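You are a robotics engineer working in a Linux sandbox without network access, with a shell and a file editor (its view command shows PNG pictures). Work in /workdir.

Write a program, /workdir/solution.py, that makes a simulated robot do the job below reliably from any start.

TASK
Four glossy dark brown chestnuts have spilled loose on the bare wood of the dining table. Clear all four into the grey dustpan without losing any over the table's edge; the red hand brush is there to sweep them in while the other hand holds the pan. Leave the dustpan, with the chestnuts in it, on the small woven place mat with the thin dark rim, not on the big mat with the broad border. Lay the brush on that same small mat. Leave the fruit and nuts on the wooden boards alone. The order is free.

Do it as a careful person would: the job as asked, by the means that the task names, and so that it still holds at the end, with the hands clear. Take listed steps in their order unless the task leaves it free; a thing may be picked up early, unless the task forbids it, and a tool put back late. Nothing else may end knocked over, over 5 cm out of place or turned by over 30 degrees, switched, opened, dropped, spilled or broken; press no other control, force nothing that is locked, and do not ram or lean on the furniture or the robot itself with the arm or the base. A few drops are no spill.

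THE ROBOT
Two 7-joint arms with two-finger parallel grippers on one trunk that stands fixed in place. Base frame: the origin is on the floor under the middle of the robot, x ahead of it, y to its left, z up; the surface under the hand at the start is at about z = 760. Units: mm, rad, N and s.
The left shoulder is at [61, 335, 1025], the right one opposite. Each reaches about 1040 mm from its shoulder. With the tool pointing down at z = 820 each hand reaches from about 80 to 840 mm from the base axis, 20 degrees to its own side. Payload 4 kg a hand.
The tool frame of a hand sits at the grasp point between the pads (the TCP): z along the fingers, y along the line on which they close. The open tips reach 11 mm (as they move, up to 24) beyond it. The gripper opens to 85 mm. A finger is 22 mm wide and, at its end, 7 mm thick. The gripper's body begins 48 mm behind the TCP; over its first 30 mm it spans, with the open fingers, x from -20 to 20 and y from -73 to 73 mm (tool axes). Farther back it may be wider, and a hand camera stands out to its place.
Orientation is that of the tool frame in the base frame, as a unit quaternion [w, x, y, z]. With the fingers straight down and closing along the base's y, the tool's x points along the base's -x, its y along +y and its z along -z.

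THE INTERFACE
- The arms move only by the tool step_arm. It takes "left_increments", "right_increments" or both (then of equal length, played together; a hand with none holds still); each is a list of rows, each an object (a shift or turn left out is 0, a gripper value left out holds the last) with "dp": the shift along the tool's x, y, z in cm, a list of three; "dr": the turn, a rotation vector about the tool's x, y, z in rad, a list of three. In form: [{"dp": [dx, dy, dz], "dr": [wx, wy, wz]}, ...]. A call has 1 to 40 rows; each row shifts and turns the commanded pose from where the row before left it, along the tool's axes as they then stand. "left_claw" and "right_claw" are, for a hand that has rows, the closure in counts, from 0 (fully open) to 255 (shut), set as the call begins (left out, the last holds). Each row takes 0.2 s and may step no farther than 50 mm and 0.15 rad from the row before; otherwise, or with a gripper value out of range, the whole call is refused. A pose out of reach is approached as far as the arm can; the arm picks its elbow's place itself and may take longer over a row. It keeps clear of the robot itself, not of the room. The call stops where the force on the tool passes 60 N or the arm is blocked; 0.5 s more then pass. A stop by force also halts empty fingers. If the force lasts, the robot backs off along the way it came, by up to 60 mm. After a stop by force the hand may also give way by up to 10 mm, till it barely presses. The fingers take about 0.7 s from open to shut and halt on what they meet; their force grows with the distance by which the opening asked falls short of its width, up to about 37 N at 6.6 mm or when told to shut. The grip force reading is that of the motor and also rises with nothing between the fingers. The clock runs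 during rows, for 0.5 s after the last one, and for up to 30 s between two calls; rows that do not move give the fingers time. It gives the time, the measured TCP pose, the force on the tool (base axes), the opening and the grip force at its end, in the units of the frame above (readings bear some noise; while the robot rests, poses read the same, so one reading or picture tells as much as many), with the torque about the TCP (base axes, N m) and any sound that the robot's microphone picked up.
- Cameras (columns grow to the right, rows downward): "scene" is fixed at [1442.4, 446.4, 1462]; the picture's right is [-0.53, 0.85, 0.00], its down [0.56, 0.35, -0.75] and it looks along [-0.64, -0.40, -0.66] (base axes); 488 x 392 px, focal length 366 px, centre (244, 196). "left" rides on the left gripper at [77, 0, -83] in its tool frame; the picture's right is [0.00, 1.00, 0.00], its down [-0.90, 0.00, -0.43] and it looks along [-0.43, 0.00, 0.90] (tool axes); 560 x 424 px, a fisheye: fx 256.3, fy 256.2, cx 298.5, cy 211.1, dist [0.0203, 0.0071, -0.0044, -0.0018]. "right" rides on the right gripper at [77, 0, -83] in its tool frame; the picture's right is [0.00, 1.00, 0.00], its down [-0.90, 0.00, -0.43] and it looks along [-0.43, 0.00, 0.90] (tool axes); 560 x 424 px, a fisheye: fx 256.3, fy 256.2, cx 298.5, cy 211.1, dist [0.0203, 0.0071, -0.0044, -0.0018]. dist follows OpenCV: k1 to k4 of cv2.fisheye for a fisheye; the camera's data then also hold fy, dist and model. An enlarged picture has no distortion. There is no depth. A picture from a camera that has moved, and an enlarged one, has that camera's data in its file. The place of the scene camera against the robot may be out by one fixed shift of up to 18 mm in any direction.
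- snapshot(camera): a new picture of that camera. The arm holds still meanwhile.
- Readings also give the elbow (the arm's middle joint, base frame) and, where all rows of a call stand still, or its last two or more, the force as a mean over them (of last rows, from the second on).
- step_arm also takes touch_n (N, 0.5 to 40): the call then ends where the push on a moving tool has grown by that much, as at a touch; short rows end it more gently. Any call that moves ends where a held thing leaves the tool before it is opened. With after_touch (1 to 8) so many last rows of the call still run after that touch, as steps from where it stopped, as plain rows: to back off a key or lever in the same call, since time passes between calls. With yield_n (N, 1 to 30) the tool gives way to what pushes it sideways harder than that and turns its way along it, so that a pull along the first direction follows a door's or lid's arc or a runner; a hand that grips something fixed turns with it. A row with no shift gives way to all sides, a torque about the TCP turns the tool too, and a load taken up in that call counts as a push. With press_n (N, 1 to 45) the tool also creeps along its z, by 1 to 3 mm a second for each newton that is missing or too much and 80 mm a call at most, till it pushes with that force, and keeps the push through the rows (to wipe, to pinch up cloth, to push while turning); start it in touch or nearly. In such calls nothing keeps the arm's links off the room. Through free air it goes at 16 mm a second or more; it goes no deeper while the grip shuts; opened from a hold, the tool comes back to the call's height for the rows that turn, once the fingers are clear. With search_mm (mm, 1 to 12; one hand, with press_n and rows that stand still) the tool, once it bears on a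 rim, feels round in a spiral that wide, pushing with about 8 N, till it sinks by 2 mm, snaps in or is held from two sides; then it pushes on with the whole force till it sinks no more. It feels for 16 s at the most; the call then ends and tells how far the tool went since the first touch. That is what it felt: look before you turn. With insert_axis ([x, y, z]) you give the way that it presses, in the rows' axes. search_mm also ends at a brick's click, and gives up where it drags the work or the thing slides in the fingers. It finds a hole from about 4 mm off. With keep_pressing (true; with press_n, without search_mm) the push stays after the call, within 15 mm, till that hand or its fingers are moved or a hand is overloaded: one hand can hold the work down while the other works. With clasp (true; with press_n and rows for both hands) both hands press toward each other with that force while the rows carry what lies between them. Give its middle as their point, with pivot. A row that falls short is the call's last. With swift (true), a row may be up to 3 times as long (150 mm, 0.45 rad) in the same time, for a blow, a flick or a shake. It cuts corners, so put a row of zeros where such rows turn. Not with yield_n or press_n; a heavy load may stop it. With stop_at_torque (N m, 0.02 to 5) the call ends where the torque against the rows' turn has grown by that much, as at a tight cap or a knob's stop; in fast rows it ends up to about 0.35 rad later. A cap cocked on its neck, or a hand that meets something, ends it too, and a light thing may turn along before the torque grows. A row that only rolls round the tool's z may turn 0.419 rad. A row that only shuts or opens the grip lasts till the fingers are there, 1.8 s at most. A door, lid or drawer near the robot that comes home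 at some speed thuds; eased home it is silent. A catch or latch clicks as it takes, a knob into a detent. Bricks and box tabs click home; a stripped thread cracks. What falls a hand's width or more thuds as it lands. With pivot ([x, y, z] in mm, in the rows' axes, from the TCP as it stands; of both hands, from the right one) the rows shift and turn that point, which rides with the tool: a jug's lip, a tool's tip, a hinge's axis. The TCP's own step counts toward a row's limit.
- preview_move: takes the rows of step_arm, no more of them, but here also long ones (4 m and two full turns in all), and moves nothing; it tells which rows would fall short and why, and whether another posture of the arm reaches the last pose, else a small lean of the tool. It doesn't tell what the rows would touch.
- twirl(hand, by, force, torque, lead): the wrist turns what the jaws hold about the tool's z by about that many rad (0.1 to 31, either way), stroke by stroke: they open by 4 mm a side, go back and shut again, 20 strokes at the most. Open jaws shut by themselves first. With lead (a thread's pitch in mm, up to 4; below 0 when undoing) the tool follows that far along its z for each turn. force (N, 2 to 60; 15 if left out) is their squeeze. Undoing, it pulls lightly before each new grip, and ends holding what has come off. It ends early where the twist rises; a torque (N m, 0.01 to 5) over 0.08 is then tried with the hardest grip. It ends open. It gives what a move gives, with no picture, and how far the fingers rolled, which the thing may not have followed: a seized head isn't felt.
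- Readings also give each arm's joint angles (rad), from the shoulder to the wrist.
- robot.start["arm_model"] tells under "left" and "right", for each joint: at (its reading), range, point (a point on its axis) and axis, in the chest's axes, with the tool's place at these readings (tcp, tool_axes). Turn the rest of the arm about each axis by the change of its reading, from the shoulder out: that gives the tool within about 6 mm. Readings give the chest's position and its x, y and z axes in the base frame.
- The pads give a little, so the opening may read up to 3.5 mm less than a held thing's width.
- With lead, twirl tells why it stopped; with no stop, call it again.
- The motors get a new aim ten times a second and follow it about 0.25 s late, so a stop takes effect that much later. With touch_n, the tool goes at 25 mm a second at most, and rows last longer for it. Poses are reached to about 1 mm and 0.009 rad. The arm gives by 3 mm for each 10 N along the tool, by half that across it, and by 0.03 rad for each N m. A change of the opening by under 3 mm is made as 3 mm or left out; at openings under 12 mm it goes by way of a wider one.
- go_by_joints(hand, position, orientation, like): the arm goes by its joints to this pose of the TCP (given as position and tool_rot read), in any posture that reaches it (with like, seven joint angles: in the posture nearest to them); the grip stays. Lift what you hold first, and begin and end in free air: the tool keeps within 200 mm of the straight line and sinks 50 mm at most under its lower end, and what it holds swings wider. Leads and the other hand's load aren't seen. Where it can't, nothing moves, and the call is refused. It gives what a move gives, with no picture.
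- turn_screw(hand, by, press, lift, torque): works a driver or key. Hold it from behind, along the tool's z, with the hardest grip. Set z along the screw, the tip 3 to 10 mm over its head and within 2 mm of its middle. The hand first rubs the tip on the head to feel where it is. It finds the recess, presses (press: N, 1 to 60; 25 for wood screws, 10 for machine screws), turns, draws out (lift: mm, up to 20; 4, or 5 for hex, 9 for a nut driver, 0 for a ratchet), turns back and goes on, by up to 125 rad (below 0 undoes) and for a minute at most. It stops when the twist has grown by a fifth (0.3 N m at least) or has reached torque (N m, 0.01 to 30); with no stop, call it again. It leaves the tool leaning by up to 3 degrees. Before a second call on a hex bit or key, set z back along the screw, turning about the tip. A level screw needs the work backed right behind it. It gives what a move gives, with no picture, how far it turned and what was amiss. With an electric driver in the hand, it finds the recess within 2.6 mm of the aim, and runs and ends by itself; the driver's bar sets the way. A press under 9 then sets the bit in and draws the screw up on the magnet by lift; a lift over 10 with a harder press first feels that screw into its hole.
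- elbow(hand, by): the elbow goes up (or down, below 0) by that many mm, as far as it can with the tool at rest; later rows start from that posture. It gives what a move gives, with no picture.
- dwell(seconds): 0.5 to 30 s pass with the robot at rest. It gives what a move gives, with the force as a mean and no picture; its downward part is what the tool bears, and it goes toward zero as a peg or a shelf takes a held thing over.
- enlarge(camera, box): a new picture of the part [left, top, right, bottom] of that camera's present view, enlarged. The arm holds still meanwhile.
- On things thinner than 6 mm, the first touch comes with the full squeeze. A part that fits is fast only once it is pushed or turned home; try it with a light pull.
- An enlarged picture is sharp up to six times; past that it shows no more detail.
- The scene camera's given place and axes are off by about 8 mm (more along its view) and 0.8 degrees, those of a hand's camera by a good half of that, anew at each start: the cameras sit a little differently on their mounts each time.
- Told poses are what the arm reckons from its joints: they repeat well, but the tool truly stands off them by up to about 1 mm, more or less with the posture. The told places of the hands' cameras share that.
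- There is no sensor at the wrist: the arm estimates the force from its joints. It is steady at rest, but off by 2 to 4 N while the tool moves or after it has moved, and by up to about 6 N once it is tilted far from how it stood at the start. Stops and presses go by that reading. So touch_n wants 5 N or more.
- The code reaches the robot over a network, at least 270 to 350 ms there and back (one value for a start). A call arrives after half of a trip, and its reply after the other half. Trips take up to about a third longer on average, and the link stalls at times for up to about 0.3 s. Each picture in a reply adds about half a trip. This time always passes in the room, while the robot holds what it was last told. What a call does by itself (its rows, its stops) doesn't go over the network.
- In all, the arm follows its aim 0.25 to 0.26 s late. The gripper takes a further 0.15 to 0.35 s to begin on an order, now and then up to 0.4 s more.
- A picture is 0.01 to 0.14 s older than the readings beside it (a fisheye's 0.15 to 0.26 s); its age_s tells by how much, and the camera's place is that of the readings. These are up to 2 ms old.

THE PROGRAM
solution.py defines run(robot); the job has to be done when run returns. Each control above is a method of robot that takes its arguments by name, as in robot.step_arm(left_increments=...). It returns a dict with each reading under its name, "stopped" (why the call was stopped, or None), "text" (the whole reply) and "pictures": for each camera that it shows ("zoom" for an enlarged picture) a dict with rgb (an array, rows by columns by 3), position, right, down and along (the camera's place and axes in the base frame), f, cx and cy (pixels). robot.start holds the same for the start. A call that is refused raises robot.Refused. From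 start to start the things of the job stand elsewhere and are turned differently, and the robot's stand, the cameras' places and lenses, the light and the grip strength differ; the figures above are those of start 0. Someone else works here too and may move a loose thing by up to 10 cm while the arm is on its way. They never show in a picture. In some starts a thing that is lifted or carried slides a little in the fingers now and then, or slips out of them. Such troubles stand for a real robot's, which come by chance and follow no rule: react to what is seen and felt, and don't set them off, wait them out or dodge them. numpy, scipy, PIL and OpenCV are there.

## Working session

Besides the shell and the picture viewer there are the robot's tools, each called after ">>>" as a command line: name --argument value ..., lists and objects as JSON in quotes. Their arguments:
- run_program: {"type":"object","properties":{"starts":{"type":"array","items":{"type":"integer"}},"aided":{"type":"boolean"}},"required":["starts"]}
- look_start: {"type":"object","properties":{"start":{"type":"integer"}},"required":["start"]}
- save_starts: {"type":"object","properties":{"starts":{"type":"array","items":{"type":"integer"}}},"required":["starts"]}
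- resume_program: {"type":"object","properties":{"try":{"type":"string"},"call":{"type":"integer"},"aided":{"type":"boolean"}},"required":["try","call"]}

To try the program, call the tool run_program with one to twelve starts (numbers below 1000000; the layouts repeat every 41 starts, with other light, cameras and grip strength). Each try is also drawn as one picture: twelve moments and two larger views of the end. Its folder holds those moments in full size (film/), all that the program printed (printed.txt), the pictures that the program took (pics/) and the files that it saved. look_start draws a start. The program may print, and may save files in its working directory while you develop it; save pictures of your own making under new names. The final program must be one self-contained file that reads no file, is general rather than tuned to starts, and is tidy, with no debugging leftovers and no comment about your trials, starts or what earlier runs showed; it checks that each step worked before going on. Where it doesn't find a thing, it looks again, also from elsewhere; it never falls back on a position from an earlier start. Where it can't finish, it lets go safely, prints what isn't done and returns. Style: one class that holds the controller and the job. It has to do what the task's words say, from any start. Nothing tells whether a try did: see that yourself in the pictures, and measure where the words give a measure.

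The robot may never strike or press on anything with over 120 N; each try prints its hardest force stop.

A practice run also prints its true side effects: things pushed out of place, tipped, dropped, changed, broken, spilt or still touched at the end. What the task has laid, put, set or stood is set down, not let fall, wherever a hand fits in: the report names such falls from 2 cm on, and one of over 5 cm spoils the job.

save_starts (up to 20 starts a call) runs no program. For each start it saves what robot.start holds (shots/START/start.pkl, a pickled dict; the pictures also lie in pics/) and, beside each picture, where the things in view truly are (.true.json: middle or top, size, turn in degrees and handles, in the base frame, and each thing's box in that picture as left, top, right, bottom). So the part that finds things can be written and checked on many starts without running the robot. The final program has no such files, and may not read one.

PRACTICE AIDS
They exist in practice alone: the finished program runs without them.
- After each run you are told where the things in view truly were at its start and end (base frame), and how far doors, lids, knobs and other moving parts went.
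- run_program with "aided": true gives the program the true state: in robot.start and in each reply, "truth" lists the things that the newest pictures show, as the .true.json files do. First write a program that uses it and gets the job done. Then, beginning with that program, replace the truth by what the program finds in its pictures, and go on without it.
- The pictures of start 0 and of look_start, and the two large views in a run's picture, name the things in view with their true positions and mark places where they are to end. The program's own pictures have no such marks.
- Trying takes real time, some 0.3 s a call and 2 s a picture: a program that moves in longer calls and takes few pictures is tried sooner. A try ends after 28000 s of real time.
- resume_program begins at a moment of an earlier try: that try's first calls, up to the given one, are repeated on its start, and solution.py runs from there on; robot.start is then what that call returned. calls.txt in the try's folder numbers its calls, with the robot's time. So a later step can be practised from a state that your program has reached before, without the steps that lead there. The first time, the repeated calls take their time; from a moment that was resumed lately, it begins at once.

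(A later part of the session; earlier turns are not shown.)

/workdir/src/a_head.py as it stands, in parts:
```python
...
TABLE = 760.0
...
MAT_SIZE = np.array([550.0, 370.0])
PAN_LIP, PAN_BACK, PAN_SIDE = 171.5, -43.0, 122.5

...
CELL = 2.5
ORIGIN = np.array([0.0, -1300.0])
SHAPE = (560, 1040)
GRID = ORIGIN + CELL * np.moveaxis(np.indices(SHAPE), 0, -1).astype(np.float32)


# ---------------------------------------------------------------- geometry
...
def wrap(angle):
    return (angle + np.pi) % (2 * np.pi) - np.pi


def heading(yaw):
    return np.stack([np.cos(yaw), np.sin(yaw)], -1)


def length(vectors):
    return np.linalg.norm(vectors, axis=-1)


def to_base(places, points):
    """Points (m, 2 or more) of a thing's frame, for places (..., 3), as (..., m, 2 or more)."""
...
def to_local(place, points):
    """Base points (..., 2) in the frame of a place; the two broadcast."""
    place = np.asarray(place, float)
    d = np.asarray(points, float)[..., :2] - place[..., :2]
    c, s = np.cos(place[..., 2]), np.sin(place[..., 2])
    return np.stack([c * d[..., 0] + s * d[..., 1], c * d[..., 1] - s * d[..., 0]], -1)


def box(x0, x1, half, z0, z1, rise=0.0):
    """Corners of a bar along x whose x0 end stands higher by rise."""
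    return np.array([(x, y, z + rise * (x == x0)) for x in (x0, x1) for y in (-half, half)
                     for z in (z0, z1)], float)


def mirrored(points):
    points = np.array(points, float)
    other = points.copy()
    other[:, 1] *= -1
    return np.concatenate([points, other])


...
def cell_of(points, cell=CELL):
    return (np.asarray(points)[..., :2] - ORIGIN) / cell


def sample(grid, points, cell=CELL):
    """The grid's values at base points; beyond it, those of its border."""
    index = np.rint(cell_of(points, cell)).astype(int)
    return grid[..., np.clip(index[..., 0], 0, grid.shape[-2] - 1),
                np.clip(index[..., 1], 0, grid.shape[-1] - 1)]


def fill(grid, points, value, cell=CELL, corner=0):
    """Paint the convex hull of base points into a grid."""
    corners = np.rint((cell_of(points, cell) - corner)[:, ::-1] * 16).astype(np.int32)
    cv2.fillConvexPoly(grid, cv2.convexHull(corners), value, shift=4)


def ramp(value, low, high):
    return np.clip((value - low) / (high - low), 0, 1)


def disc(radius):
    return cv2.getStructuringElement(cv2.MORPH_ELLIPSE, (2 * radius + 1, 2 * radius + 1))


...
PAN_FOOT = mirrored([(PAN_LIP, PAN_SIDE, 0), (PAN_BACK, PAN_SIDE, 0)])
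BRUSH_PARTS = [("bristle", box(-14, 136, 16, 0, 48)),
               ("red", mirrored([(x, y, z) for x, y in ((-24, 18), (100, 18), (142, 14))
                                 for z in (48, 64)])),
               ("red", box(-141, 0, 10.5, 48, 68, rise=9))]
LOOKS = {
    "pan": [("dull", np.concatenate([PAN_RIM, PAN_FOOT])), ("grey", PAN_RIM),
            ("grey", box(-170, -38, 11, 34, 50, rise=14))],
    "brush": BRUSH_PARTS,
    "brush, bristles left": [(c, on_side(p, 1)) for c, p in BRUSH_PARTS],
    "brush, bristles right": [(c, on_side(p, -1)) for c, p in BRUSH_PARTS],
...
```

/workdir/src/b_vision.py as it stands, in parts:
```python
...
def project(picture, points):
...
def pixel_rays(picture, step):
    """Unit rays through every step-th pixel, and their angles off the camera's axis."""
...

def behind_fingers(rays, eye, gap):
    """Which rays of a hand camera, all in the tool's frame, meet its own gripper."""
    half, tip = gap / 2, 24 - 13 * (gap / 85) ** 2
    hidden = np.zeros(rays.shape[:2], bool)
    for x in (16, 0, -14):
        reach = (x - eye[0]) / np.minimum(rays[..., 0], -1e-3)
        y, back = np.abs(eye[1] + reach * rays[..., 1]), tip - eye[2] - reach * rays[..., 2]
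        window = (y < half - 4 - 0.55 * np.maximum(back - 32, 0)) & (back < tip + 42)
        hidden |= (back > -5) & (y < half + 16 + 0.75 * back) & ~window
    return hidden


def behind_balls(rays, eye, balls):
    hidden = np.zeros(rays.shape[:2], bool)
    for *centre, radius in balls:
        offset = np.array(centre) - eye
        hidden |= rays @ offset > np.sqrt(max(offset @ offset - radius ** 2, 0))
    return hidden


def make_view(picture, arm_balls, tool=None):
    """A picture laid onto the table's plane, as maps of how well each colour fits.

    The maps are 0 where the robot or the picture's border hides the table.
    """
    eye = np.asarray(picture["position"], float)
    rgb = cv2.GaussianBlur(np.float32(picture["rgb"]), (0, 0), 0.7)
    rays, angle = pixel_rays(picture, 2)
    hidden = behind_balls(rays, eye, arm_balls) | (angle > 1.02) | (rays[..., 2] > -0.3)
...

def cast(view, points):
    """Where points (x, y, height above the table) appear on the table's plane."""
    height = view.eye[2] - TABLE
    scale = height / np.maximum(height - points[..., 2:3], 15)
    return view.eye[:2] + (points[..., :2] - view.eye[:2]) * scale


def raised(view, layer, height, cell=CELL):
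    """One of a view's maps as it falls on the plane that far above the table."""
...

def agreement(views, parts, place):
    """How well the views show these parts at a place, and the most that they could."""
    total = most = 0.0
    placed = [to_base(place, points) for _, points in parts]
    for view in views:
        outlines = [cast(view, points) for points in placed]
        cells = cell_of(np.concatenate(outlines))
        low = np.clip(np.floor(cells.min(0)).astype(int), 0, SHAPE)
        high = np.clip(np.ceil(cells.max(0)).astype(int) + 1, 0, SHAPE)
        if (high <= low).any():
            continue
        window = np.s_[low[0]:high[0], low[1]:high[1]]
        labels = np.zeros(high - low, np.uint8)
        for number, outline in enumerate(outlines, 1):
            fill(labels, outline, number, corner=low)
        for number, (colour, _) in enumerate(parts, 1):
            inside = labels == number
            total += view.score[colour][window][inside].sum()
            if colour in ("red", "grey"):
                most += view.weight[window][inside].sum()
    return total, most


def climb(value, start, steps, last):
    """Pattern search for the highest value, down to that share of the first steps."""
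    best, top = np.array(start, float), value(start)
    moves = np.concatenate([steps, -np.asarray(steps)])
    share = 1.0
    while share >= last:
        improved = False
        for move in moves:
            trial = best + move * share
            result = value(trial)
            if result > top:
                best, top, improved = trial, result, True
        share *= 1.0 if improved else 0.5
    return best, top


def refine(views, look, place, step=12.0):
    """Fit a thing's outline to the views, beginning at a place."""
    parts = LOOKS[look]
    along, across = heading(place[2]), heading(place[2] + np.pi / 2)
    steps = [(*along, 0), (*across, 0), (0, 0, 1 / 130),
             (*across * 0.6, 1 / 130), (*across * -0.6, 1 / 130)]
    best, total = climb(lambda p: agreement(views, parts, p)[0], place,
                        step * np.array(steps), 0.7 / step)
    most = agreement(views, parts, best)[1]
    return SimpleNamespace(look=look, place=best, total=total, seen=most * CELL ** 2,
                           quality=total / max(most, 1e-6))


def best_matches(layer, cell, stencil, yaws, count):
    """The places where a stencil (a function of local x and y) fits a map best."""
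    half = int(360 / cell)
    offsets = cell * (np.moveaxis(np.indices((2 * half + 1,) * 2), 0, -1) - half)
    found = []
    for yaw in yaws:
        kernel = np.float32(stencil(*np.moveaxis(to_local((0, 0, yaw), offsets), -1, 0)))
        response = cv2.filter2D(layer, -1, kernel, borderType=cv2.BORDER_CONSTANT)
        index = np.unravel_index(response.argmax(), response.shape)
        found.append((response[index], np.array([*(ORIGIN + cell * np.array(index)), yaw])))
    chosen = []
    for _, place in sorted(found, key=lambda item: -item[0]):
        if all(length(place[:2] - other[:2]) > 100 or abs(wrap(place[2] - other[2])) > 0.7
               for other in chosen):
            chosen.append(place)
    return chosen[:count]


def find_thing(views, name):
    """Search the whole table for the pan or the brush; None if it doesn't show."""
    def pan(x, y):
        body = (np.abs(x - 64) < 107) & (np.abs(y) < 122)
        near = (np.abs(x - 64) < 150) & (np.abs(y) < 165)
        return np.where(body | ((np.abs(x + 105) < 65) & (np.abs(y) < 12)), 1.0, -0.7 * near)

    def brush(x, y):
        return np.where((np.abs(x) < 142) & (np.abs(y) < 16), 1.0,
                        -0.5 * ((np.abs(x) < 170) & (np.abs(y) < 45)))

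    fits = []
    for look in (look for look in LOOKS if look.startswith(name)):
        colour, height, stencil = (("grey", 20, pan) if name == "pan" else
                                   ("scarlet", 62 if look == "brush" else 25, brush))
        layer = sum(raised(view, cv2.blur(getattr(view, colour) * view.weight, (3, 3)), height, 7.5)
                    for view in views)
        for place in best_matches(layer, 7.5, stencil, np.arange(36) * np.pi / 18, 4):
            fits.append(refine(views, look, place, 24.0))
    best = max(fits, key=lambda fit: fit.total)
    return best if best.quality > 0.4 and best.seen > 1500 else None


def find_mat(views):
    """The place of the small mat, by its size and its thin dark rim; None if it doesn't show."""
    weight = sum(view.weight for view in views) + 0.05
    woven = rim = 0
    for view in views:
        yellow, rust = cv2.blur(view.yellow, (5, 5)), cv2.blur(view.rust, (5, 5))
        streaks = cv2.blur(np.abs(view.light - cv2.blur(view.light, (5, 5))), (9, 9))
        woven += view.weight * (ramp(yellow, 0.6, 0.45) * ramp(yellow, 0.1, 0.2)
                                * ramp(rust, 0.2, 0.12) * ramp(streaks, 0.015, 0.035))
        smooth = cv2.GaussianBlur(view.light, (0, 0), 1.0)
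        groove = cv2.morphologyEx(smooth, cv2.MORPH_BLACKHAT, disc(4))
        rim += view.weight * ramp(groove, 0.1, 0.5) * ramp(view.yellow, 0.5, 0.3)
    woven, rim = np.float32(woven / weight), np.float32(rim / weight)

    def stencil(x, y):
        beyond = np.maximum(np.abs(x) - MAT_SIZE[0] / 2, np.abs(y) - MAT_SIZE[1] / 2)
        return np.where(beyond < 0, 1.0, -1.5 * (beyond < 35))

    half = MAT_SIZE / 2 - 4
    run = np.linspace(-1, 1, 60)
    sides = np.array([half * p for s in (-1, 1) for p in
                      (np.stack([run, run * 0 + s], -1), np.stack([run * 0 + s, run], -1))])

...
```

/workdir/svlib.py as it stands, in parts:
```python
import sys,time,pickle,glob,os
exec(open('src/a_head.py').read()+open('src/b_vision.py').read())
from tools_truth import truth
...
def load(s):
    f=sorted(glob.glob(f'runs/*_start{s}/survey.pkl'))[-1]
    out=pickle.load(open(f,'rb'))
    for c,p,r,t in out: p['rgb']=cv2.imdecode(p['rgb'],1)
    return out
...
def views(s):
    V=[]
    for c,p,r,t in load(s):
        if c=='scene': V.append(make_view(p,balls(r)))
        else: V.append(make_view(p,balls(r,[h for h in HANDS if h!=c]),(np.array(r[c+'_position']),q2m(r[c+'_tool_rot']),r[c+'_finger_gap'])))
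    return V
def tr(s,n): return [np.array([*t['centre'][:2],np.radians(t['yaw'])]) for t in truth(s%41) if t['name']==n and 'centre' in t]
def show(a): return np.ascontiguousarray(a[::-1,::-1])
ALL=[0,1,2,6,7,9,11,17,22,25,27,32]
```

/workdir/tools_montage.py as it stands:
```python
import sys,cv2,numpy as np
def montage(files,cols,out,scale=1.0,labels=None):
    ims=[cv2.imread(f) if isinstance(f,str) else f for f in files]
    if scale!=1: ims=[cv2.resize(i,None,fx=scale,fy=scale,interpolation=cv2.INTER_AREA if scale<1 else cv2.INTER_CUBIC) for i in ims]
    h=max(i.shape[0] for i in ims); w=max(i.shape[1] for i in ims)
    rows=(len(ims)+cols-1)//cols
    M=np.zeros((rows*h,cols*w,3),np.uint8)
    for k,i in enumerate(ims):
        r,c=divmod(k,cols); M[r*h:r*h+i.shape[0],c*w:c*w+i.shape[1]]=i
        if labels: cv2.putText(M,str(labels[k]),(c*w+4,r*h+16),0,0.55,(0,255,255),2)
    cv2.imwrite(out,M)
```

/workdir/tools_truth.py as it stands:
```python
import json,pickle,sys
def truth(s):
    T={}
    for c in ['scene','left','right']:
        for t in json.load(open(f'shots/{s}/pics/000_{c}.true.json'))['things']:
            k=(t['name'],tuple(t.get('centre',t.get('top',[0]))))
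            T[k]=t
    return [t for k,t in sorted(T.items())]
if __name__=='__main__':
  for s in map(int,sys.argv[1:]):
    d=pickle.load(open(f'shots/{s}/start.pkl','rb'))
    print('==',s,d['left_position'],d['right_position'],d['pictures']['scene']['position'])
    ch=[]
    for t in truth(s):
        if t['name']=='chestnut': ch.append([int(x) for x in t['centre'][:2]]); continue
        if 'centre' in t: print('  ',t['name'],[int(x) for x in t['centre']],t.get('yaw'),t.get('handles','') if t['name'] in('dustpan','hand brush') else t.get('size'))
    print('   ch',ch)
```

```bash
cd /workdir; python3 - <<'E'
s=open('src/b_vision.py').read()
a=s.index('def behind_fingers'); b=s.index('def behind_balls')
s=s[:a]+'''def behind_fingers(rays, eye, gap):
    """Which rays of a hand camera, all in the tool's frame, meet its own gripper."""
    half, tip = gap / 2, 24 - 13 * (gap / 85) ** 2
    hidden = np.zeros(rays.shape[:2], bool)
    for x in (17, 0, -14):
        reach = (x - eye[0]) / np.minimum(rays[..., 0], -1e-3)
        y, back = np.abs(eye[1] + reach * rays[..., 1]), tip - eye[2] - reach * rays[..., 2]
        window = (y < half - 10 - 0.55 * np.maximum(back - 32, 0)) & (back < tip + 40)
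        hidden |= (back > -5) & (y < half + 18 + 0.75 * back) & ~window
    return hidden


'''+s[b:]
a=s.index('def make_view'); b=s.index('def cast')
s=s[:a]+'''def tint(rgb):
    """Hue (0 yellow, 1 red; a sheen leaves it as it is) and depth of a warm colour."""
    red, green, blue = np.moveaxis(rgb, -1, 0)
    return (red - green) / np.maximum(red - blue, 4), (red - blue) / red


def make_view(picture, arm_balls, tool=None):
    """A picture laid onto the table's plane, as maps of how well each colour fits.

    Its weight is 0 where the robot or the picture's border hides the table.
    """
    eye = np.asarray(picture["position"], float)
    rgb = cv2.GaussianBlur(np.float32(picture["rgb"]), (0, 0), 0.7) + 5
    rays, angle = pixel_rays(picture, 2)
    hidden = behind_balls(rays, eye, arm_balls) | (angle > 1.02) | (rays[..., 2] > -0.3)
    if tool is not None:
        position, rotation, gap = tool
        hidden |= behind_fingers(rays @ rotation, (eye - position) @ rotation, gap)
    clear = cv2.resize(np.float32(~hidden), rgb.shape[1::-1])

    hue, depth = tint(rgb)
    wood = rgb[(clear > 0.99) & (depth > 0.55) & (hue > 0.28) & (hue < 0.54)]
    red, green, blue = np.median(wood, 0) if len(wood) > 3000 else (137, 100, 47)
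    rgb[..., 0] *= np.clip((green - WOOD_HUE * blue) / (1 - WOOD_HUE) / red, 0.87, 1.13)

    u, v = project(picture, np.dstack([GRID, np.full(SHAPE, TABLE, np.float32)]))
    seen = cv2.remap(clear, u, v, cv2.INTER_LINEAR) > 0.99
    top = cv2.remap(rgb, u, v, cv2.INTER_LINEAR, borderMode=cv2.BORDER_REPLICATE)
    hue, depth = tint(top)
    light = np.log(top[..., 1] / np.float32(green))
    glare = ramp(top[..., 1], 150, 200) * ramp(depth, 0.45, 0.3)
    steep = (eye[2] - TABLE) / np.hypot(length(GRID - np.float32(eye[:2])), eye[2] - TABLE)
    return SimpleNamespace(
        eye=eye, weight=np.float32(seen * steep ** 2 * (1 - 0.9 * glare)),
        hue=hue, depth=depth, light=light,
        red=ramp(hue, 0.74, 0.84) * ramp(depth, 0.3, 0.5),
        grey=ramp(depth, 0.22, 0.1) * ramp(light, -1.35, -1.05),
        brown=(ramp(hue, 0.47, 0.56) * ramp(hue, 0.85, 0.77) * ramp(depth, 0.15, 0.3)
               * ramp(light, 0.1, -0.3)))


'''+s[b:]
a=s.index('def agreement'); b=s.index('def climb')
s=s[:a]+'''def agreement(views, parts, place):
    """How well the views show a thing's parts at a place, and the most that they could."""
    total = most = 0.0
    placed = [to_base(place, points) for _, points in parts]
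    for view in views:
        outlines = [cast(view, points) for points in placed]
        cells = cell_of(np.concatenate(outlines))
        low = np.clip(np.floor(cells.min(0)).astype(int), 0, SHAPE)
        high = np.clip(np.ceil(cells.max(0)).astype(int) + 1, 0, SHAPE)
        window = np.s_[low[0]:high[0], low[1]:high[1]]
        if not view.weight[window].any():
            continue
        labels = np.zeros(high - low, np.uint8)
        for number, outline in enumerate(outlines, 1):
            fill(labels, outline, number, corner=low)
        for number, (colour, _) in enumerate(parts, 1):
            inside = labels == number
            weight = view.weight[window][inside]
            if colour == "shaded":
                total += weight @ view.grey[window][inside]
            elif colour != "bristle":
                total += weight @ (2 * getattr(view, colour)[window][inside] - 1)
                most += weight.sum()
    return total, most


'''+s[b:]
s=s.replace('("scarlet", 62','("red", 62')
a=s.index('def find_mat')
b=s.index('    def stencil(x, y):',a)
s=s[:a]+'''def find_mat(views):
    """The place of the small mat, by its size and its thin dark rim; None if it doesn't show."""
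    weight = sum(view.weight for view in views) + 0.05
    woven = rim = 0
    for view in views:
        hue, depth = cv2.blur(view.hue, (5, 5)), cv2.blur(view.depth, (5, 5))
        streaks = cv2.blur(np.abs(view.light - cv2.blur(view.light, (5, 5))), (9, 9))
        woven += view.weight * (ramp(depth, 0.58, 0.48) * ramp(depth, 0.15, 0.25)
                                * ramp(hue, 0.6, 0.52) * ramp(streaks, 0.01, 0.03))
        smooth = cv2.GaussianBlur(view.light, (0, 0), 1.0)
        groove = cv2.morphologyEx(smooth, cv2.MORPH_BLACKHAT, disc(4))
        rim += view.weight * ramp(groove, 0.1, 0.5) * ramp(view.depth, 0.5, 0.3)
    woven, rim = np.float32(woven / weight), np.float32(rim / weight)

'''+s[b:]
s+='''

def find_edge(views):
    """The table's near edge, as a place on it whose x points onto the table."""
    floor = np.max([(view.hue > 0.56) & (view.depth > 0.3) & (view.weight > 0.25)
                    for view in views], 0)
    seen = np.max([view.weight > 0.25 for view in views], 0) & (length(GRID) < 1100)
    points, votes = GRID[seen][::3], 2.0 * floor[seen][::3] - 1
    step = np.sign(np.arange(-24, 25))

    def best_line(yaw):
        bands = np.clip(np.rint(points @ heading(yaw) / CELL), 0, 500).astype(int)
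        response = np.convolve(np.bincount(bands, votes, 501), step, "same")[80:400]
        return response.max(), (80 + response.argmax()) * CELL

    yaw = max(np.arange(-1.4, 1.41, 0.04), key=lambda a: best_line(a)[0])
    yaw = max(yaw + np.arange(-0.04, 0.041, 0.004), key=lambda a: best_line(a)[0])
    return np.array([*(best_line(yaw)[1] * heading(yaw)), yaw])


def outline_of(view, things, margin):
    """Where things, given as (look, place), hide the table in a view."""
    mask = np.zeros(SHAPE, np.uint8)
    for look, place in things:
        for _, points in LOOKS[look]:
            fill(mask, cast(view, to_base(place, points)), 1)
    return cv2.dilate(mask, disc(round(margin / CELL))) > 0


def nut_maps(views, hiders):
    """How much each cell looks like a chestnut's middle, and how well it is seen."""
    radius = CELL * length(np.moveaxis(np.indices((29, 29)), 0, -1) - 14)
    core, ring = (np.float32(m / m.sum()) for m in (radius < 12, (radius > 23) & (radius < 34)))
    total, support = np.zeros(SHAPE, np.float32), np.zeros(SHAPE, np.float32)
    for view in views:
        weight = view.weight * ~outline_of(view, hiders, 3)
        weight = cv2.erode(raised(view, weight, 11), disc(3))
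        brown = raised(view, view.brown, 11)
        total += weight * (cv2.filter2D(brown, -1, core) - cv2.filter2D(brown, -1, ring))
        support += weight
    return total / (support + 0.1), support


def peaks(layer, least, count):
    """The highest peaks of a map as rows of x, y and height, a chestnut's width apart."""
    layer, found = layer.copy(), []
    while len(found) < count and layer.max() > least:
        row, column = np.unravel_index(layer.argmax(), SHAPE)
        found.append((*GRID[row, column], layer[row, column]))
        cv2.circle(layer, (int(column), int(row)), round(26 / CELL), 0, -1)
    return np.reshape(found, (-1, 3))
'''
open('src/b_vision.py','w').write(s)
s=open('src/a_head.py').read()
s=s.replace('("dull", np','("shaded", np').replace('PAN_LIP, PAN_BACK,','WOOD_HUE = 0.41\nPAN_LIP, PAN_BACK,',1)
open('src/a_head.py','w').write(s)
E
cat > t.py <<'E'
from svlib import *
for s in ALL:
    V=views(s)[:-1]; t0=time.time(); o=f'{s:2d} '; F={}
    for n,k in (('pan','dustpan'),('brush','hand brush')):
        r=F[n]=find_thing(V,n)
        if r is None: o+=f'| {n} NONE '; continue
        e=r.place-tr(s,k)[0]; o+=f'| {r.look} {e[0]:3.0f} {e[1]:3.0f} {np.degrees(wrap(e[2])):4.1f} q{r.quality:.2f} '
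    t1=time.time()
    m=find_mat(V); M=tr(s,'bamboo place mat')[0]
    if m is None: o+='| mat NONE'
    else:
        e=m-M; o+=f'| mat {e[0]:3.0f} {e[1]:3.0f} {np.degrees(wrap(2*(e[2]+np.pi/2))/2):4.1f}'
    t2=time.time()
    E=find_edge(V); o+=f'| edge {to_local(E,M)[0]:.0f} {np.degrees(E[2]):.1f}'
    t3=time.time()
    N,sup=nut_maps(V,[(F['brush'].look,F['brush'].place)]); N[to_local(E,GRID)[...,0]<5]=0
    P=peaks(N,0.1,7); T=np.array(tr(s,'chestnut'))[:,:2]
    print(o,f't {t1-t0:.1f} {t2-t1:.1f} {t3-t2:.1f} {time.time()-t3:.1f}')
    print('     ',' '.join((f'[{p[2]:.2f} e{length(T-p[:2]).min():.0f} s{sample(sup,p):.1f}]' if length(T-p[:2]).min()<20 else f'X{p[2]:.2f}({p[0]:.0f},{p[1]:.0f})') for p in P))
E
python3 t.py
```

```text
 0 | pan   1   2  0.3 q0.87 | brush  -8   2  0.0 q0.48 | mat  -2   4  0.0| edge 326 0.2 t 3.9 0.2 0.1 0.5
      [0.89 e5 s4.0] [0.88 e6 s5.3] [0.84 e3 s4.5] [0.84 e6 s4.1] X0.48(862,482) X0.48(825,-575) X0.47(1058,-610)
 1 | pan  11   1  0.7 q0.88 | brush   5   1 -0.4 q0.43 | mat   4   4  0.0| edge 317 0.5 t 4.2 0.2 0.1 0.5
      [0.78 e11 s3.9] [0.72 e9 s5.9] [0.70 e9 s4.3] [0.68 e7 s4.4] X0.61(888,-548) X0.52(935,-655) X0.45(1120,-570)
 2 | pan   3  -5  0.3 q0.95 | brush   1  -1 -0.3 q0.52 | mat   4  -1  0.0| edge 323 0.0 t 4.0 0.2 0.0 0.5
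      [0.93 e3 s4.8] [0.93 e2 s3.7] [0.91 e4 s3.4] [0.86 e5 s3.4] X0.55(828,-545) X0.43(1075,-568) X0.42(1112,-568)
 6 | pan   5   4  0.3 q0.91 | brush  -1   4  0.7 q0.48 | mat   4   5  0.5| edge 323 0.7 t 3.9 0.2 0.1 0.5
      [0.83 e7 s4.1] [0.82 e6 s4.2] [0.81 e6 s3.2] [0.77 e7 s4.2] X0.53(865,488) X0.50(1130,320) X0.50(828,-575)
 7 | pan  -2  -1 -0.3 q0.95 | brush   3   2 -0.2 q0.44 | mat   4   4  0.0| edge 321 0.2 t 4.0 0.2 0.1 0.5
      [0.91 e2 s4.6] [0.86 e5 s3.5] [0.82 e2 s4.2] [0.79 e7 s3.1] X0.59(825,-580) X0.55(1055,-618) X0.48(1232,-818)
 9 | pan   1   2  0.3 q0.89 | brush  -5   3  0.5 q0.49 | mat  -4  -2 -0.2| edge 328 0.0 t 3.8 0.2 0.1 0.5
      [0.90 e3 s4.4] [0.87 e4 s2.9] [0.83 e1 s5.5] [0.82 e3 s4.0] X0.53(828,-580) X0.43(890,-700) X0.38(1080,-612)Traceback (most recent call last):
  File "/workdir/t.py", line 16, in <module>
    N,sup=nut_maps(V,[(F['brush'].look,F['brush'].place)]); N[to_local(E,GRID)[...,0]<5]=0
                       ^^^^^^^^^^^^^^^
AttributeError: 'NoneType' object has no attribute 'look'
```

```bash
cd /workdir; cat >> svlib.py <<'E'
def crop(p,X,h=30,sc=4):
    u,v=project(p,np.array(X,float)); 
    return cv2.resize(cv2.getRectSubPix(p['rgb'],(2*h,2*h),(float(u),float(v)))[...,::-1],None,fx=sc,fy=sc,interpolation=cv2.INTER_CUBIC)
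def draw(p,look,place,sc=3):
    im=cv2.resize(p['rgb'][...,::-1],None,fx=sc,fy=sc,interpolation=cv2.INTER_CUBIC)
    allp=[]
    for c,pts in LOOKS[look]:
        P=to_base(place,pts); hull=[]
        for a in P:
            for b in P: hull+= [a+(b-a)*t for t in (0,.25,.5)]
        u,v=project(p,np.array(hull)+[0,0,TABLE]); uv=(np.stack([u,v],-1)+.5)*sc-.5; allp.append(uv)
        cv2.polylines(im,[cv2.convexHull(np.int32(np.rint(uv)))],True,(0,255,0),1)
    uv=np.concatenate(allp); lo=np.maximum(uv.min(0)-20,0).astype(int); hi=(uv.max(0)+20).astype(int)
    return im[lo[1]:hi[1],lo[0]:hi[0]]
E
cat > t.py <<'E'
from svlib import *
S=load(0); V=views(0); r=find_thing(V[:-1],'brush'); ims=[]
for i in (0,1,2,4,6,9):
    ims.append(draw(S[i][1],'brush',r.place))
    red=show(raised(V[i],V[i].red,60)[220:400,470:560]); ims.append(cv2.cvtColor(cv2.resize(np.uint8(red*255),None,fx=2.5,fy=2.5),cv2.COLOR_GRAY2BGR))
h=max(i.shape[0] for i in ims); top=np.hstack([cv2.copyMakeBorder(i,0,h-i.shape[0],0,0,0) for i in ims])
cv2.imwrite('tmp/m1.png',top); print(top.shape)
ims=[]
for s,X in ((0,(862,482,760)),(6,(1130,320,760)),(1,(600,-79,769)),(1,(888,-548,769))):
    S=load(s); V=views(s); w=[sample(v.weight,np.array(X)) for v in V[:-1]]
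    for i in np.argsort(w)[::-1][:4]:
        ims.append(crop(S[i][1],X,25,4))
        c=cast(V[i],np.array([X],float)-[0,0,760])[0]; g=c+np.array([(a,b) for a in (-5,0,5) for b in (-5,0,5)])
        print(s,X,[round(float(sample(m,g).mean()),2) for m in (V[i].hue,V[i].depth,V[i].light,V[i].weight)])
montage(ims,8,'tmp/m2.png')
E
python3 t.py
```

```text
(544, 2843, 3)
0 (862, 482, 760) [0.54, 0.54, -0.69, 0.87]
0 (862, 482, 760) [0.51, 0.54, -0.48, 0.7]
0 (862, 482, 760) [0.5, 0.52, -0.55, 0.65]
0 (862, 482, 760) [0.52, 0.59, -0.67, 0.51]
6 (1130, 320, 760) [0.5, 0.47, -0.41, 0.61]
6 (1130, 320, 760) [0.47, 0.52, -0.25, 0.48]
6 (1130, 320, 760) [0.41, 0.63, -0.08, 0.0]
6 (1130, 320, 760) [0.38, 0.36, 0.04, 0.0]
1 (600, -79, 769) [0.61, 0.61, -0.74, 0.93]
1 (600, -79, 769) [0.59, 0.62, -0.74, 0.89]
1 (600, -79, 769) [0.52, 0.65, -0.59, 0.89]
1 (600, -79, 769) [0.51, 0.63, -0.56, 0.87]
1 (888, -548, 769) [0.66, 0.76, -0.9, 0.96]
1 (888, -548, 769) [0.73, 0.8, -1.31, 0.62]
1 (888, -548, 769) [0.73, 0.83, -1.34, 0.53]
1 (888, -548, 769) [0.72, 0.81, -1.02, 0.47]
```

View /workdir/tmp/m1.png

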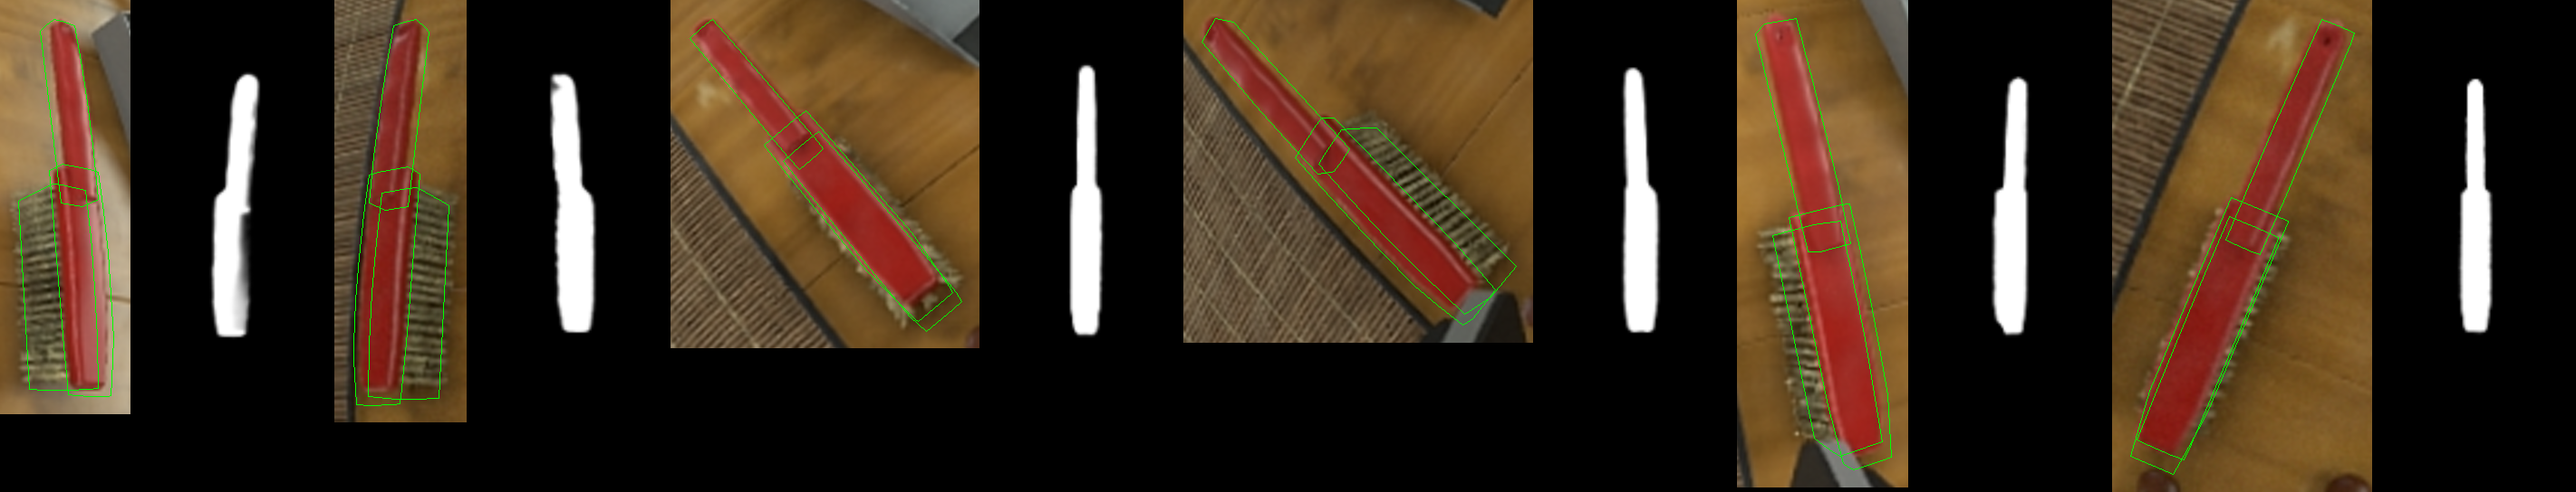

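View /workdir/tmp/m2.png

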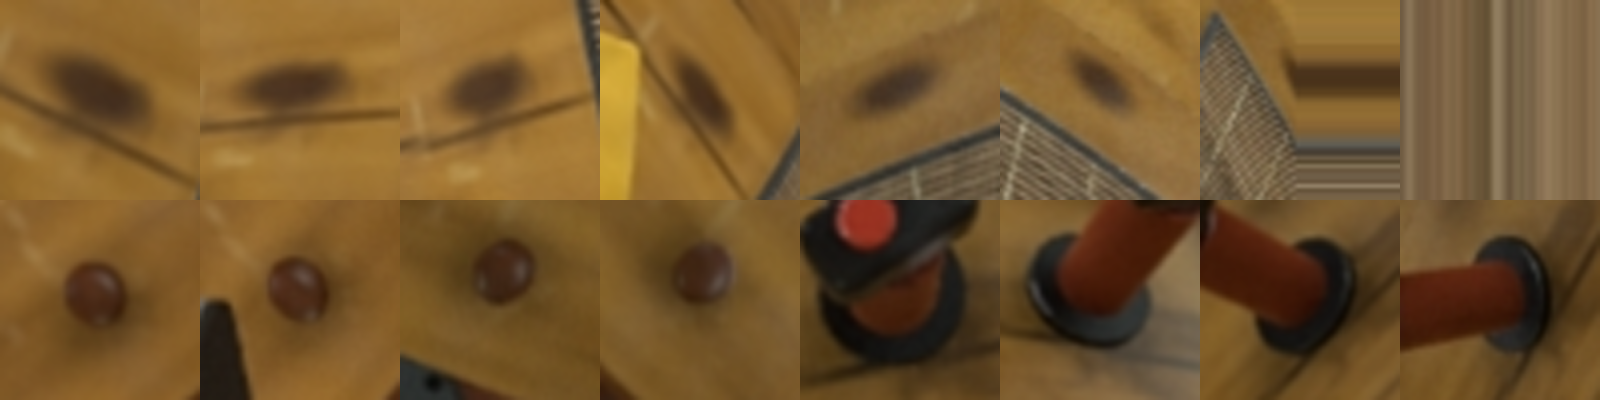

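```bash
cd /workdir; python3 - <<'E'
s=open('src/a_head.py').read()
a=s.index('BRUSH_PARTS ='); b=s.index('LOOKS = {')
s=s[:a]+'''BRUSH_PARTS = [("bristle", box(-16, 136, 19, 0, 48)),
               ("red", mirrored([(x, y, z) for x, y in ((-22, 14), (100, 14), (136, 10))
                                 for z in (51, 61)])),
               ("red", box(-136, -10, 8, 53, 66, rise=8))]
'''+s[b:]
open('src/a_head.py','w').write(s)
s=open('src/b_vision.py').read()
s=s.replace('''        brown=(ramp(hue, 0.47, 0.56) * ramp(hue, 0.85, 0.77) * ramp(depth, 0.15, 0.3)
               * ramp(light, 0.1, -0.3)))''','''        brown=(ramp(hue, 0.5, 0.58) * ramp(hue, 0.85, 0.77) * ramp(depth, 0.15, 0.3)
               * ramp(light, 0.1, -0.3)))''')
a=s.index('def nut_maps'); b=s.index('def peaks')
s=s[:a]+'''def nut_maps(views, hiders):
    """How much each cell looks like a chestnut's middle, and how well it is seen."""
    radius = CELL * length(np.moveaxis(np.indices((29, 29)), 0, -1) - 14)
    core, ring = (np.float32(m / m.sum()) for m in (radius < 13, (radius > 22) & (radius < 33)))
    total, support = np.zeros(SHAPE, np.float32), np.zeros(SHAPE, np.float32)
    for view in views:
        shown = ~outline_of(view, hiders, 3)
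        weight = cv2.erode(raised(view, view.weight * shown, 11), disc(4))
        odd = np.maximum(ramp(view.hue, 0.55, 0.65) * ramp(view.depth, 0.2, 0.3),
                         ramp(view.light, -0.7, -1.1)) * shown * (view.weight > 0)
        score = (cv2.filter2D(raised(view, view.brown, 11), -1, core)
                 - cv2.filter2D(raised(view, odd, 11), -1, ring))
        total += weight * (cv2.dilate(score, disc(2)) * 0.8 + score * 0.2)
        support += weight
    return total / (support + 0.1), support


'''+s[b:]
open('src/b_vision.py','w').write(s)
E
cat > test_survey.py <<'E'
from svlib import *
for s in (list(map(int,sys.argv[1:])) or ALL):
    V=views(s)[:-1]; t0=time.time(); o=f'{s:2d} '; F={}
    for n,k in (('pan','dustpan'),('brush','hand brush')):
        r=F[n]=find_thing(V,n)
        if r is None: o+=f'| {n} NONE '; continue
        e=to_local(tr(s,k)[0],r.place); o+=f'| {r.look} {e[0]:3.0f} {e[1]:3.0f} {np.degrees(wrap(r.place[2]-tr(s,k)[0][2])):4.1f} q{r.quality:.2f} '
    m=find_mat(V); M=tr(s,'bamboo place mat')[0]
    if m is None: o+='| mat NONE'
    else:
        e=m-M; o+=f'| mat {e[0]:3.0f} {e[1]:3.0f} {np.degrees(wrap(2*(e[2]+np.pi/2))/2):4.1f}'
    E=find_edge(V); o+=f'| edge {to_local(E,M)[0]:.0f} {np.degrees(E[2]):.1f}'
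    N,sup=nut_maps(V,[(F['brush'].look,F['brush'].place)]); N[to_local(E,GRID)[...,0]<5]=0
    P=peaks(N,0.1,7); T=np.array(tr(s,'chestnut'))[:,:2]
    print(o,f't {time.time()-t0:.1f}')
    print('     ',' '.join((f'[{p[2]:.2f} e{length(T-p[:2]).min():.0f} s{sample(sup,p):.1f}]' if length(T-p[:2]).min()<20 else f'X{p[2]:.2f}({p[0]:.0f},{p[1]:.0f})') for p in P))
E
python3 test_survey.py
```

```text
 0 | pan  -1  -2  0.3 q0.87 | brush   4  -3 -0.3 q0.86 | mat  -2   4  0.0| edge 326 0.2 t 4.7
      [0.82 e5 s4.0] [0.80 e5 s4.4] [0.79 e6 s5.3] [0.79 e6 s3.9] X0.68(1195,-698) X0.65(1128,-695) X0.62(1018,-695)
 1 | pan -11   1  0.7 q0.88 | brush  -7  -0 -0.4 q0.71 | mat   4   4  0.0| edge 317 0.5 t 4.9
      [0.80 e10 s3.9] [0.77 e7 s5.7] [0.73 e9 s4.2] [0.72 e8 s4.2] X0.69(1150,-655) X0.69(1188,-655) X0.66(1082,-658)
 2 | pan   2  -5  0.3 q0.95 | brush   6  -2 -0.0 q0.85 | mat   4  -1  0.0| edge 323 0.0 t 4.8
      [0.87 e2 s3.6] [0.86 e3 s4.4] [0.84 e4 s3.4] [0.82 e2 s3.4] X0.65(1132,-660) X0.64(1208,-655) X0.64(1192,-775)
 6 | pan  -4  -5  0.3 q0.91 | brush   4  -3  0.4 q0.81 | mat   4   5  0.5| edge 323 0.7 t 4.4
      [0.82 e4 s2.8] [0.82 e6 s4.0] [0.80 e5 s4.1] [0.73 e9 s4.1] X0.67(1190,-692) X0.64(1132,-692) X0.64(1225,-808)
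 7 | pan  -1  -1 -0.3 q0.95 | brush   4  -4  0.3 q0.82 | mat   4   4  0.0| edge 321 0.2 t 4.7
      [0.87 e2 s4.5] [0.84 e5 s3.5] [0.81 e4 s4.2] [0.81 e7 s2.8] X0.65(1188,-702) X0.65(1198,-820) X0.64(1105,-700)
 9 | pan  -1  -1  0.3 q0.89 | brush   7  -2  0.2 q0.83 | mat  -4  -2 -0.2| edge 328 0.0 t 4.4
      [0.83 e3 s4.4] [0.82 e1 s5.5] [0.81 e2 s2.8] [0.80 e3 s3.8] X0.65(1195,-698) X0.64(1208,-815) X0.61(1212,-678)Traceback (most recent call last):
  File "/workdir/test_survey.py", line 13, in <module>
    N,sup=nut_maps(V,[(F['brush'].look,F['brush'].place)]); N[to_local(E,GRID)[...,0]<5]=0
                       ^^^^^^^^^^^^^^^
AttributeError: 'NoneType' object has no attribute 'look'
```

```bash
cd /workdir; python3 - <<'E'
s=open('src/b_vision.py').read()
s=s.replace("ramp(view.hue, 0.55, 0.65) * ramp(view.depth, 0.2, 0.3)","ramp(view.hue, 0.48, 0.56) * ramp(view.depth, 0.15, 0.3)")
open('src/b_vision.py','w').write(s)
E
cat > t.py <<'E'
from svlib import *
S=load(11); V=views(11)[:-1]; T=tr(11,'hand brush')[0]
r=refine(V,'brush',T); print(r)
layer = sum(raised(view, cv2.blur(view.red * view.weight, (3, 3)), 62, 7.5) for view in V)
cv2.imwrite('tmp/m2.png',cv2.resize(show(np.uint8(np.clip(layer*80,0,255))),None,fx=3,fy=3))
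def brush(x, y):
        return np.where((np.abs(x) < 142) & (np.abs(y) < 16), 1.0,
                        -0.5 * ((np.abs(x) < 170) & (np.abs(y) < 45)))
for p in best_matches(layer, 7.5, brush, np.arange(36) * np.pi / 18, 4): print(p,refine(V,'brush',p,24.))
E
python3 t.py
```

```text
namespace(look='brush', place=array([957.8, -11.2,   3. ]), total=np.float32(2291.2935), seen=np.float32(45646.066), quality=np.float32(0.31373096))
[952.5  -2.5   0. ] namespace(look='brush', place=array([957.8,  -6.2,  -0.1]), total=np.float32(2417.2327), seen=np.float32(42756.73), quality=np.float32(0.35334095))
[952.5  -2.5   3.1] namespace(look='brush', place=array([957.8, -11.8,   3. ]), total=np.float32(2298.5217), seen=np.float32(45695.184), quality=np.float32(0.31438237))
[832.5  27.5   2.6] namespace(look='brush', place=array([958.9, -11.5,   3. ]), total=np.float32(2290.867), seen=np.float32(45608.54), quality=np.float32(0.31393066))
[832.5  27.5   5.8] namespace(look='brush', place=array([958.7,  -5.9,   6.2]), total=np.float32(2415.424), seen=np.float32(42690.97), quality=np.float32(0.35362047))
```

```bash
cd /workdir; cat > t.py <<'E'
from svlib import *
S=load(11); V=views(11)[:-1]; T=tr(11,'hand brush')[0]; ims=[]
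for i in range(12):
    t,m=agreement(V[i:i+1],LOOKS['brush'],T)
    if m>50: print(i,t,m); ims.append(draw(S[i][1],'brush',T,2))
h=max(i.shape[0] for i in ims); top=np.hstack([cv2.copyMakeBorder(i,0,h-i.shape[0],0,0,0) for i in ims])
cv2.imwrite('tmp/m1.png',top); print(top.shape)
E
python3 t.py
```

```text
0 107.69759 715.0553
1 186.4484 726.38635
2 289.43393 691.8979
4 517.66565 863.9066
6 424.7424 1275.242
7 -53.576088 828.3017
8 -31.54996 246.50504
9 434.20444 1248.6964
11 257.38226 600.84546
(334, 1323, 3)
```

View /workdir/tmp/m1.png

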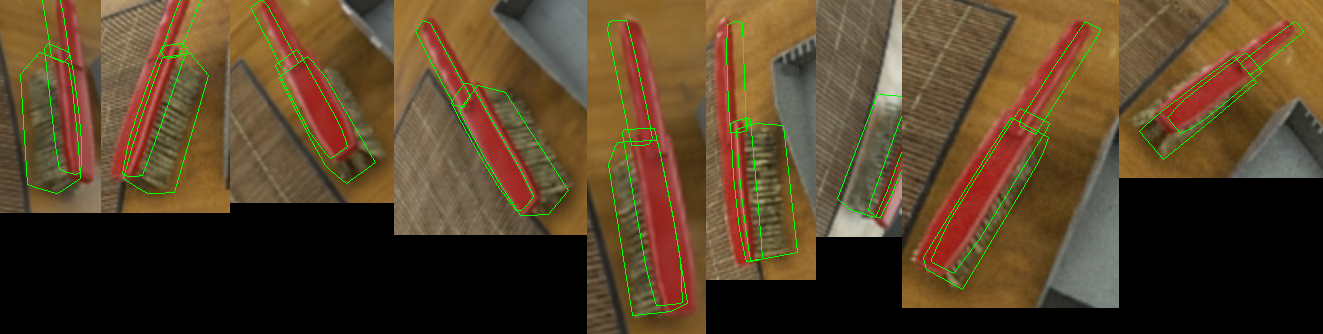

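```bash
cd /workdir; python3 - <<'E'
s=open('src/b_vision.py').read()
a=s.index('def refine'); b=s.index('def best_matches')
s=s[:a]+'''def refine(views, look, place, step=12.0):
    """Fit a thing's outline to the views, beginning at a place.

    The cameras sit a little off their marks, so each view may then shift it slightly.
    """
    parts = LOOKS[look]
    views = sorted(views, key=lambda view: -agreement([view], parts, place)[1])[:5]
    along, across = heading(place[2]), heading(place[2] + np.pi / 2)
    steps = np.array([(*along, 0), (*across, 0), (0, 0, 1 / 130),
                      (*across * 0.6, 1 / 130), (*across * -0.6, 1 / 130)])
    joint, _ = climb(lambda p: agreement(views, parts, p)[0], place, step * steps, 0.7 / step)
    fits = []
    for view in views:
        stiffness = agreement([view], parts, joint)[1] / 30 ** 2
        own, _ = climb(lambda p: agreement([view], parts, p)[0]
                       - stiffness * length(p[:2] - joint[:2]) ** 2, joint, 4 * steps[:2], 0.25)
        fits.append((*own, *agreement([view], parts, own)))
    fits = np.array(fits)
    total, most = fits[:, 3:].sum(0)
    return SimpleNamespace(look=look, place=np.average(fits[:, :3], 0, fits[:, 4] + 1e-6),
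                           total=total, seen=most * CELL ** 2, quality=total / max(most, 1e-6))


'''+s[b:]
open('src/b_vision.py','w').write(s)
E
python3 test_survey.py
```

```text
 0 | pan  -0  -3 -0.3 q0.84 | brush   4  -3 -0.3 q0.88 | mat  -2   4  0.0| edge 326 0.2 t 2.9
      [0.82 e5 s4.0] [0.80 e5 s4.4] [0.79 e6 s5.3] [0.79 e6 s3.9] X0.46(1195,-695) X0.37(1062,-608) X0.35(825,-572)
 1 | pan -10   2  0.0 q0.85 | brush  -6  -2 -0.4 q0.89 | mat   4   4  0.0| edge 317 0.5 t 3.1
      [0.80 e10 s3.9] [0.76 e7 s5.7] [0.72 e9 s4.2] [0.72 e8 s4.2] X0.44(882,-532) X0.41(1202,-652) X0.39(940,-655)
 2 | pan   2  -5  0.3 q0.96 | brush   8  -0  0.3 q0.92 | mat   4  -1  0.0| edge 323 0.0 t 3.0
      [0.87 e2 s3.6] [0.86 e3 s4.4] [0.84 e4 s3.4] [0.81 e2 s3.4] X0.50(1042,-1160) X0.44(1210,-655) X0.38(1192,-775)
 6 | pan  -4  -6  0.3 q0.92 | brush   3  -4  0.4 q0.91 | mat   4   5  0.5| edge 323 0.7 t 3.0
      [0.81 e6 s4.0] [0.81 e4 s2.8] [0.80 e5 s4.1] [0.73 e9 s4.1] X0.40(1198,-695) X0.39(892,-692) X0.37(1232,-805)
 7 | pan  -2  -1 -0.3 q0.93 | brush   2  -4  0.3 q0.92 | mat   4   4  0.0| edge 321 0.2 t 2.9
      [0.87 e2 s4.5] [0.84 e5 s3.5] [0.81 e4 s4.2] [0.78 e7 s2.8] X0.40(1195,-705) X0.40(1058,-618) X0.39(820,-575)
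 9 | pan  -1  -2  0.3 q0.89 | brush   5  -3  0.3 q0.93 | mat  -4  -2 -0.2| edge 328 0.0 t 2.7
      [0.83 e3 s4.4] [0.81 e1 s5.5] [0.81 e2 s2.8] [0.79 e2 s3.9] X0.38(1218,-680) X0.37(1200,-700) X0.35(1230,-810)
11 | pan  -2  -6  0.0 q0.84 | brush   7   1 -0.3 q0.87 | mat  -4  -8  0.0| edge 328 0.2 t 3.1
      [0.67 e7 s3.4] [0.64 e7 s3.1] [0.60 e3 s5.2] [0.58 e2 s3.8] X0.42(1238,-802) X0.41(880,-570) X0.35(1195,-688)
17 | pan   6  -2  1.3 q0.81 | brush   8   3  0.0 q0.90 | mat  -2   4  0.3| edge 331 -44.7 t 3.0
      [0.82 e10 s1.9] [0.75 e7 s0.8] [0.71 e16 s0.3] [0.70 e9 s1.1] X0.58(372,-1275) X0.54(215,-952) X0.50(322,-1222)
22 | pan  -7  -4  0.0 q0.88 | brush   6   4 -0.6 q0.91 | mat  -1   6  0.2| edge 324 45.4 t 2.8
      [0.88 e3 s1.9] [0.81 e5 s2.5] [0.80 e6 s3.5] [0.79 e4 s5.0] X0.51(1120,202) X0.44(995,252) X0.44(1175,262)
25 | pan  -2  -1 -0.7 q0.87 | brush   2  -3  0.0 q0.89 | mat   1   1  0.0| edge 323 0.2 t 2.8
      [0.85 e5 s3.9] [0.83 e5 s3.2] [0.82 e3 s5.2] [0.81 e4 s4.2] X0.41(1200,-695) X0.38(1065,-615) X0.38(828,-578)
27 | pan   4   2 -0.6 q0.80 | brush   6   2  0.0 q0.87 | mat   4  -2  0.0| edge 321 0.2 t 3.0
      [0.74 e2 s4.3] [0.71 e5 s3.1] [0.69 e3 s4.1] [0.66 e2 s3.8] X0.47(1225,-815) X0.43(862,-578) X0.39(1198,-690)
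32 | pan  -4  -4 -0.3 q0.87 | brush   1   2  0.0 q0.88 | mat   6   4  0.0| edge 323 0.2 t 2.8
      [0.84 e6 s3.3] [0.80 e4 s3.8] [0.78 e5 s4.2] [0.77 e4 s3.9] X0.41(1220,-820) X0.41(930,-708) X0.40(882,-580)
```

```bash
cd /workdir; python3 - <<'E'
s=open('src/a_head.py').read()
s=s.replace("((-22, 14), (100, 14), (136, 10))","((-19, 14), (100, 14), (140, 10))").replace("box(-136, -10, 8, 53, 66, rise=8)","box(-133, -10, 8, 53, 66, rise=8)")
s=s.replace('''    "brush": BRUSH_PARTS,''','''    "chestnut": [("brown", box(-14, 14, 14, 0, 19))],
    "mat": [("woven", box(-275, 275, 185, 0, 3))],
    "brush": BRUSH_PARTS,''')
s=s.replace("ORIGIN = np","COARSE = 10.0\nORIGIN = np",1)
s=s.replace('''astype(np.float32)
''','''astype(np.float32)
COARSE_GRID = GRID[::4, ::4]
''',1)
open('src/a_head.py','w').write(s)
s=open('src/b_vision.py').read()
s+='''

def find_heights(views, edge, things):
    """How high other things stand around the table, on the coarse grid.

    Space is free where a view looks through it onto bare wood, the floor or one of the things.
    """
    levels = np.arange(0, 201, 20)
    free = np.zeros((len(levels),) + COARSE_GRID.shape[:2], bool)
    inside = to_local(edge, GRID)[..., 0]
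    for view in views:
        wood = ((view.hue > 0.32) & (view.hue < 0.56) & (view.depth > 0.3) & (view.depth < 0.8)
                & (view.light > -0.9))
        floor = (view.hue > 0.52) & (view.depth > 0.2)
        bare = (wood & (inside > -15)) | (floor & (inside < 15)) | outline_of(view, things, 15)
        bare = cv2.morphologyEx(np.uint8(bare), cv2.MORPH_CLOSE, disc(2)) * (view.weight > 0.12)
        bare = np.float32(cv2.erode(bare, disc(2)))
        free |= np.array([raised(view, bare, level, COARSE) > 0.5 for level in levels])
    standing = np.logical_and.accumulate(~free).sum(0) * 20.0
    beside = np.where(free[:6].all(0), 0.0, 110.0)
    heights = np.float32(np.where(inside[::4, ::4] > 0, standing, beside))
    return cv2.morphologyEx(heights, cv2.MORPH_OPEN, np.ones((2, 2), np.uint8), anchor=(0, 0))
'''
s=s.replace("    return cv2.morphologyEx(heights, cv2.MORPH_OPEN, np.ones((2, 2), np.uint8), anchor=(0, 0))","    return ndimage.grey_opening(heights, 2)")
open('src/b_vision.py','w').write(s)
E
cat >> svlib.py <<'E'
def world(s):
    V=views(s)[:-1]; pan=find_thing(V,'pan'); br=find_thing(V,'brush'); m=find_mat(V); E=find_edge(V)
    N,sup=nut_maps(V,[(br.look,br.place)]); N[to_local(E,GRID)[...,0]<5]=0; P=peaks(N,0.1,4)
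    H=find_heights(V,E,[('pan',pan.place),(br.look,br.place),('mat',m)]+[('chestnut',(*p[:2],0)) for p in P])
    return V,pan,br,m,E,P,H
E
cat > t.py <<'E'
from svlib import *
ims=[]
for s in (7,17,22,11):
    V,pan,br,m,E,P,H=world(s)
    W=[v.weight**2 for v in V]
    f=sum(v.light*w for v,w in zip(V,W))/(sum(W)+1e-6)
    g=cv2.cvtColor(np.uint8(np.clip(130*np.exp(f),0,255)),cv2.COLOR_GRAY2BGR)
    h=cv2.warpAffine(H,np.array([[.25,0,0],[0,.25,0]]),SHAPE[::-1],flags=cv2.INTER_NEAREST|cv2.WARP_INVERSE_MAP)
    col=cv2.applyColorMap(np.uint8(h),cv2.COLORMAP_JET); g[h>0]=g[h>0]//2+col[h>0]//2
    ims.append(show(g))
montage(ims,2,'tmp/m1.png',0.9)
E
python3 t.py
```

```text
(no output)
```

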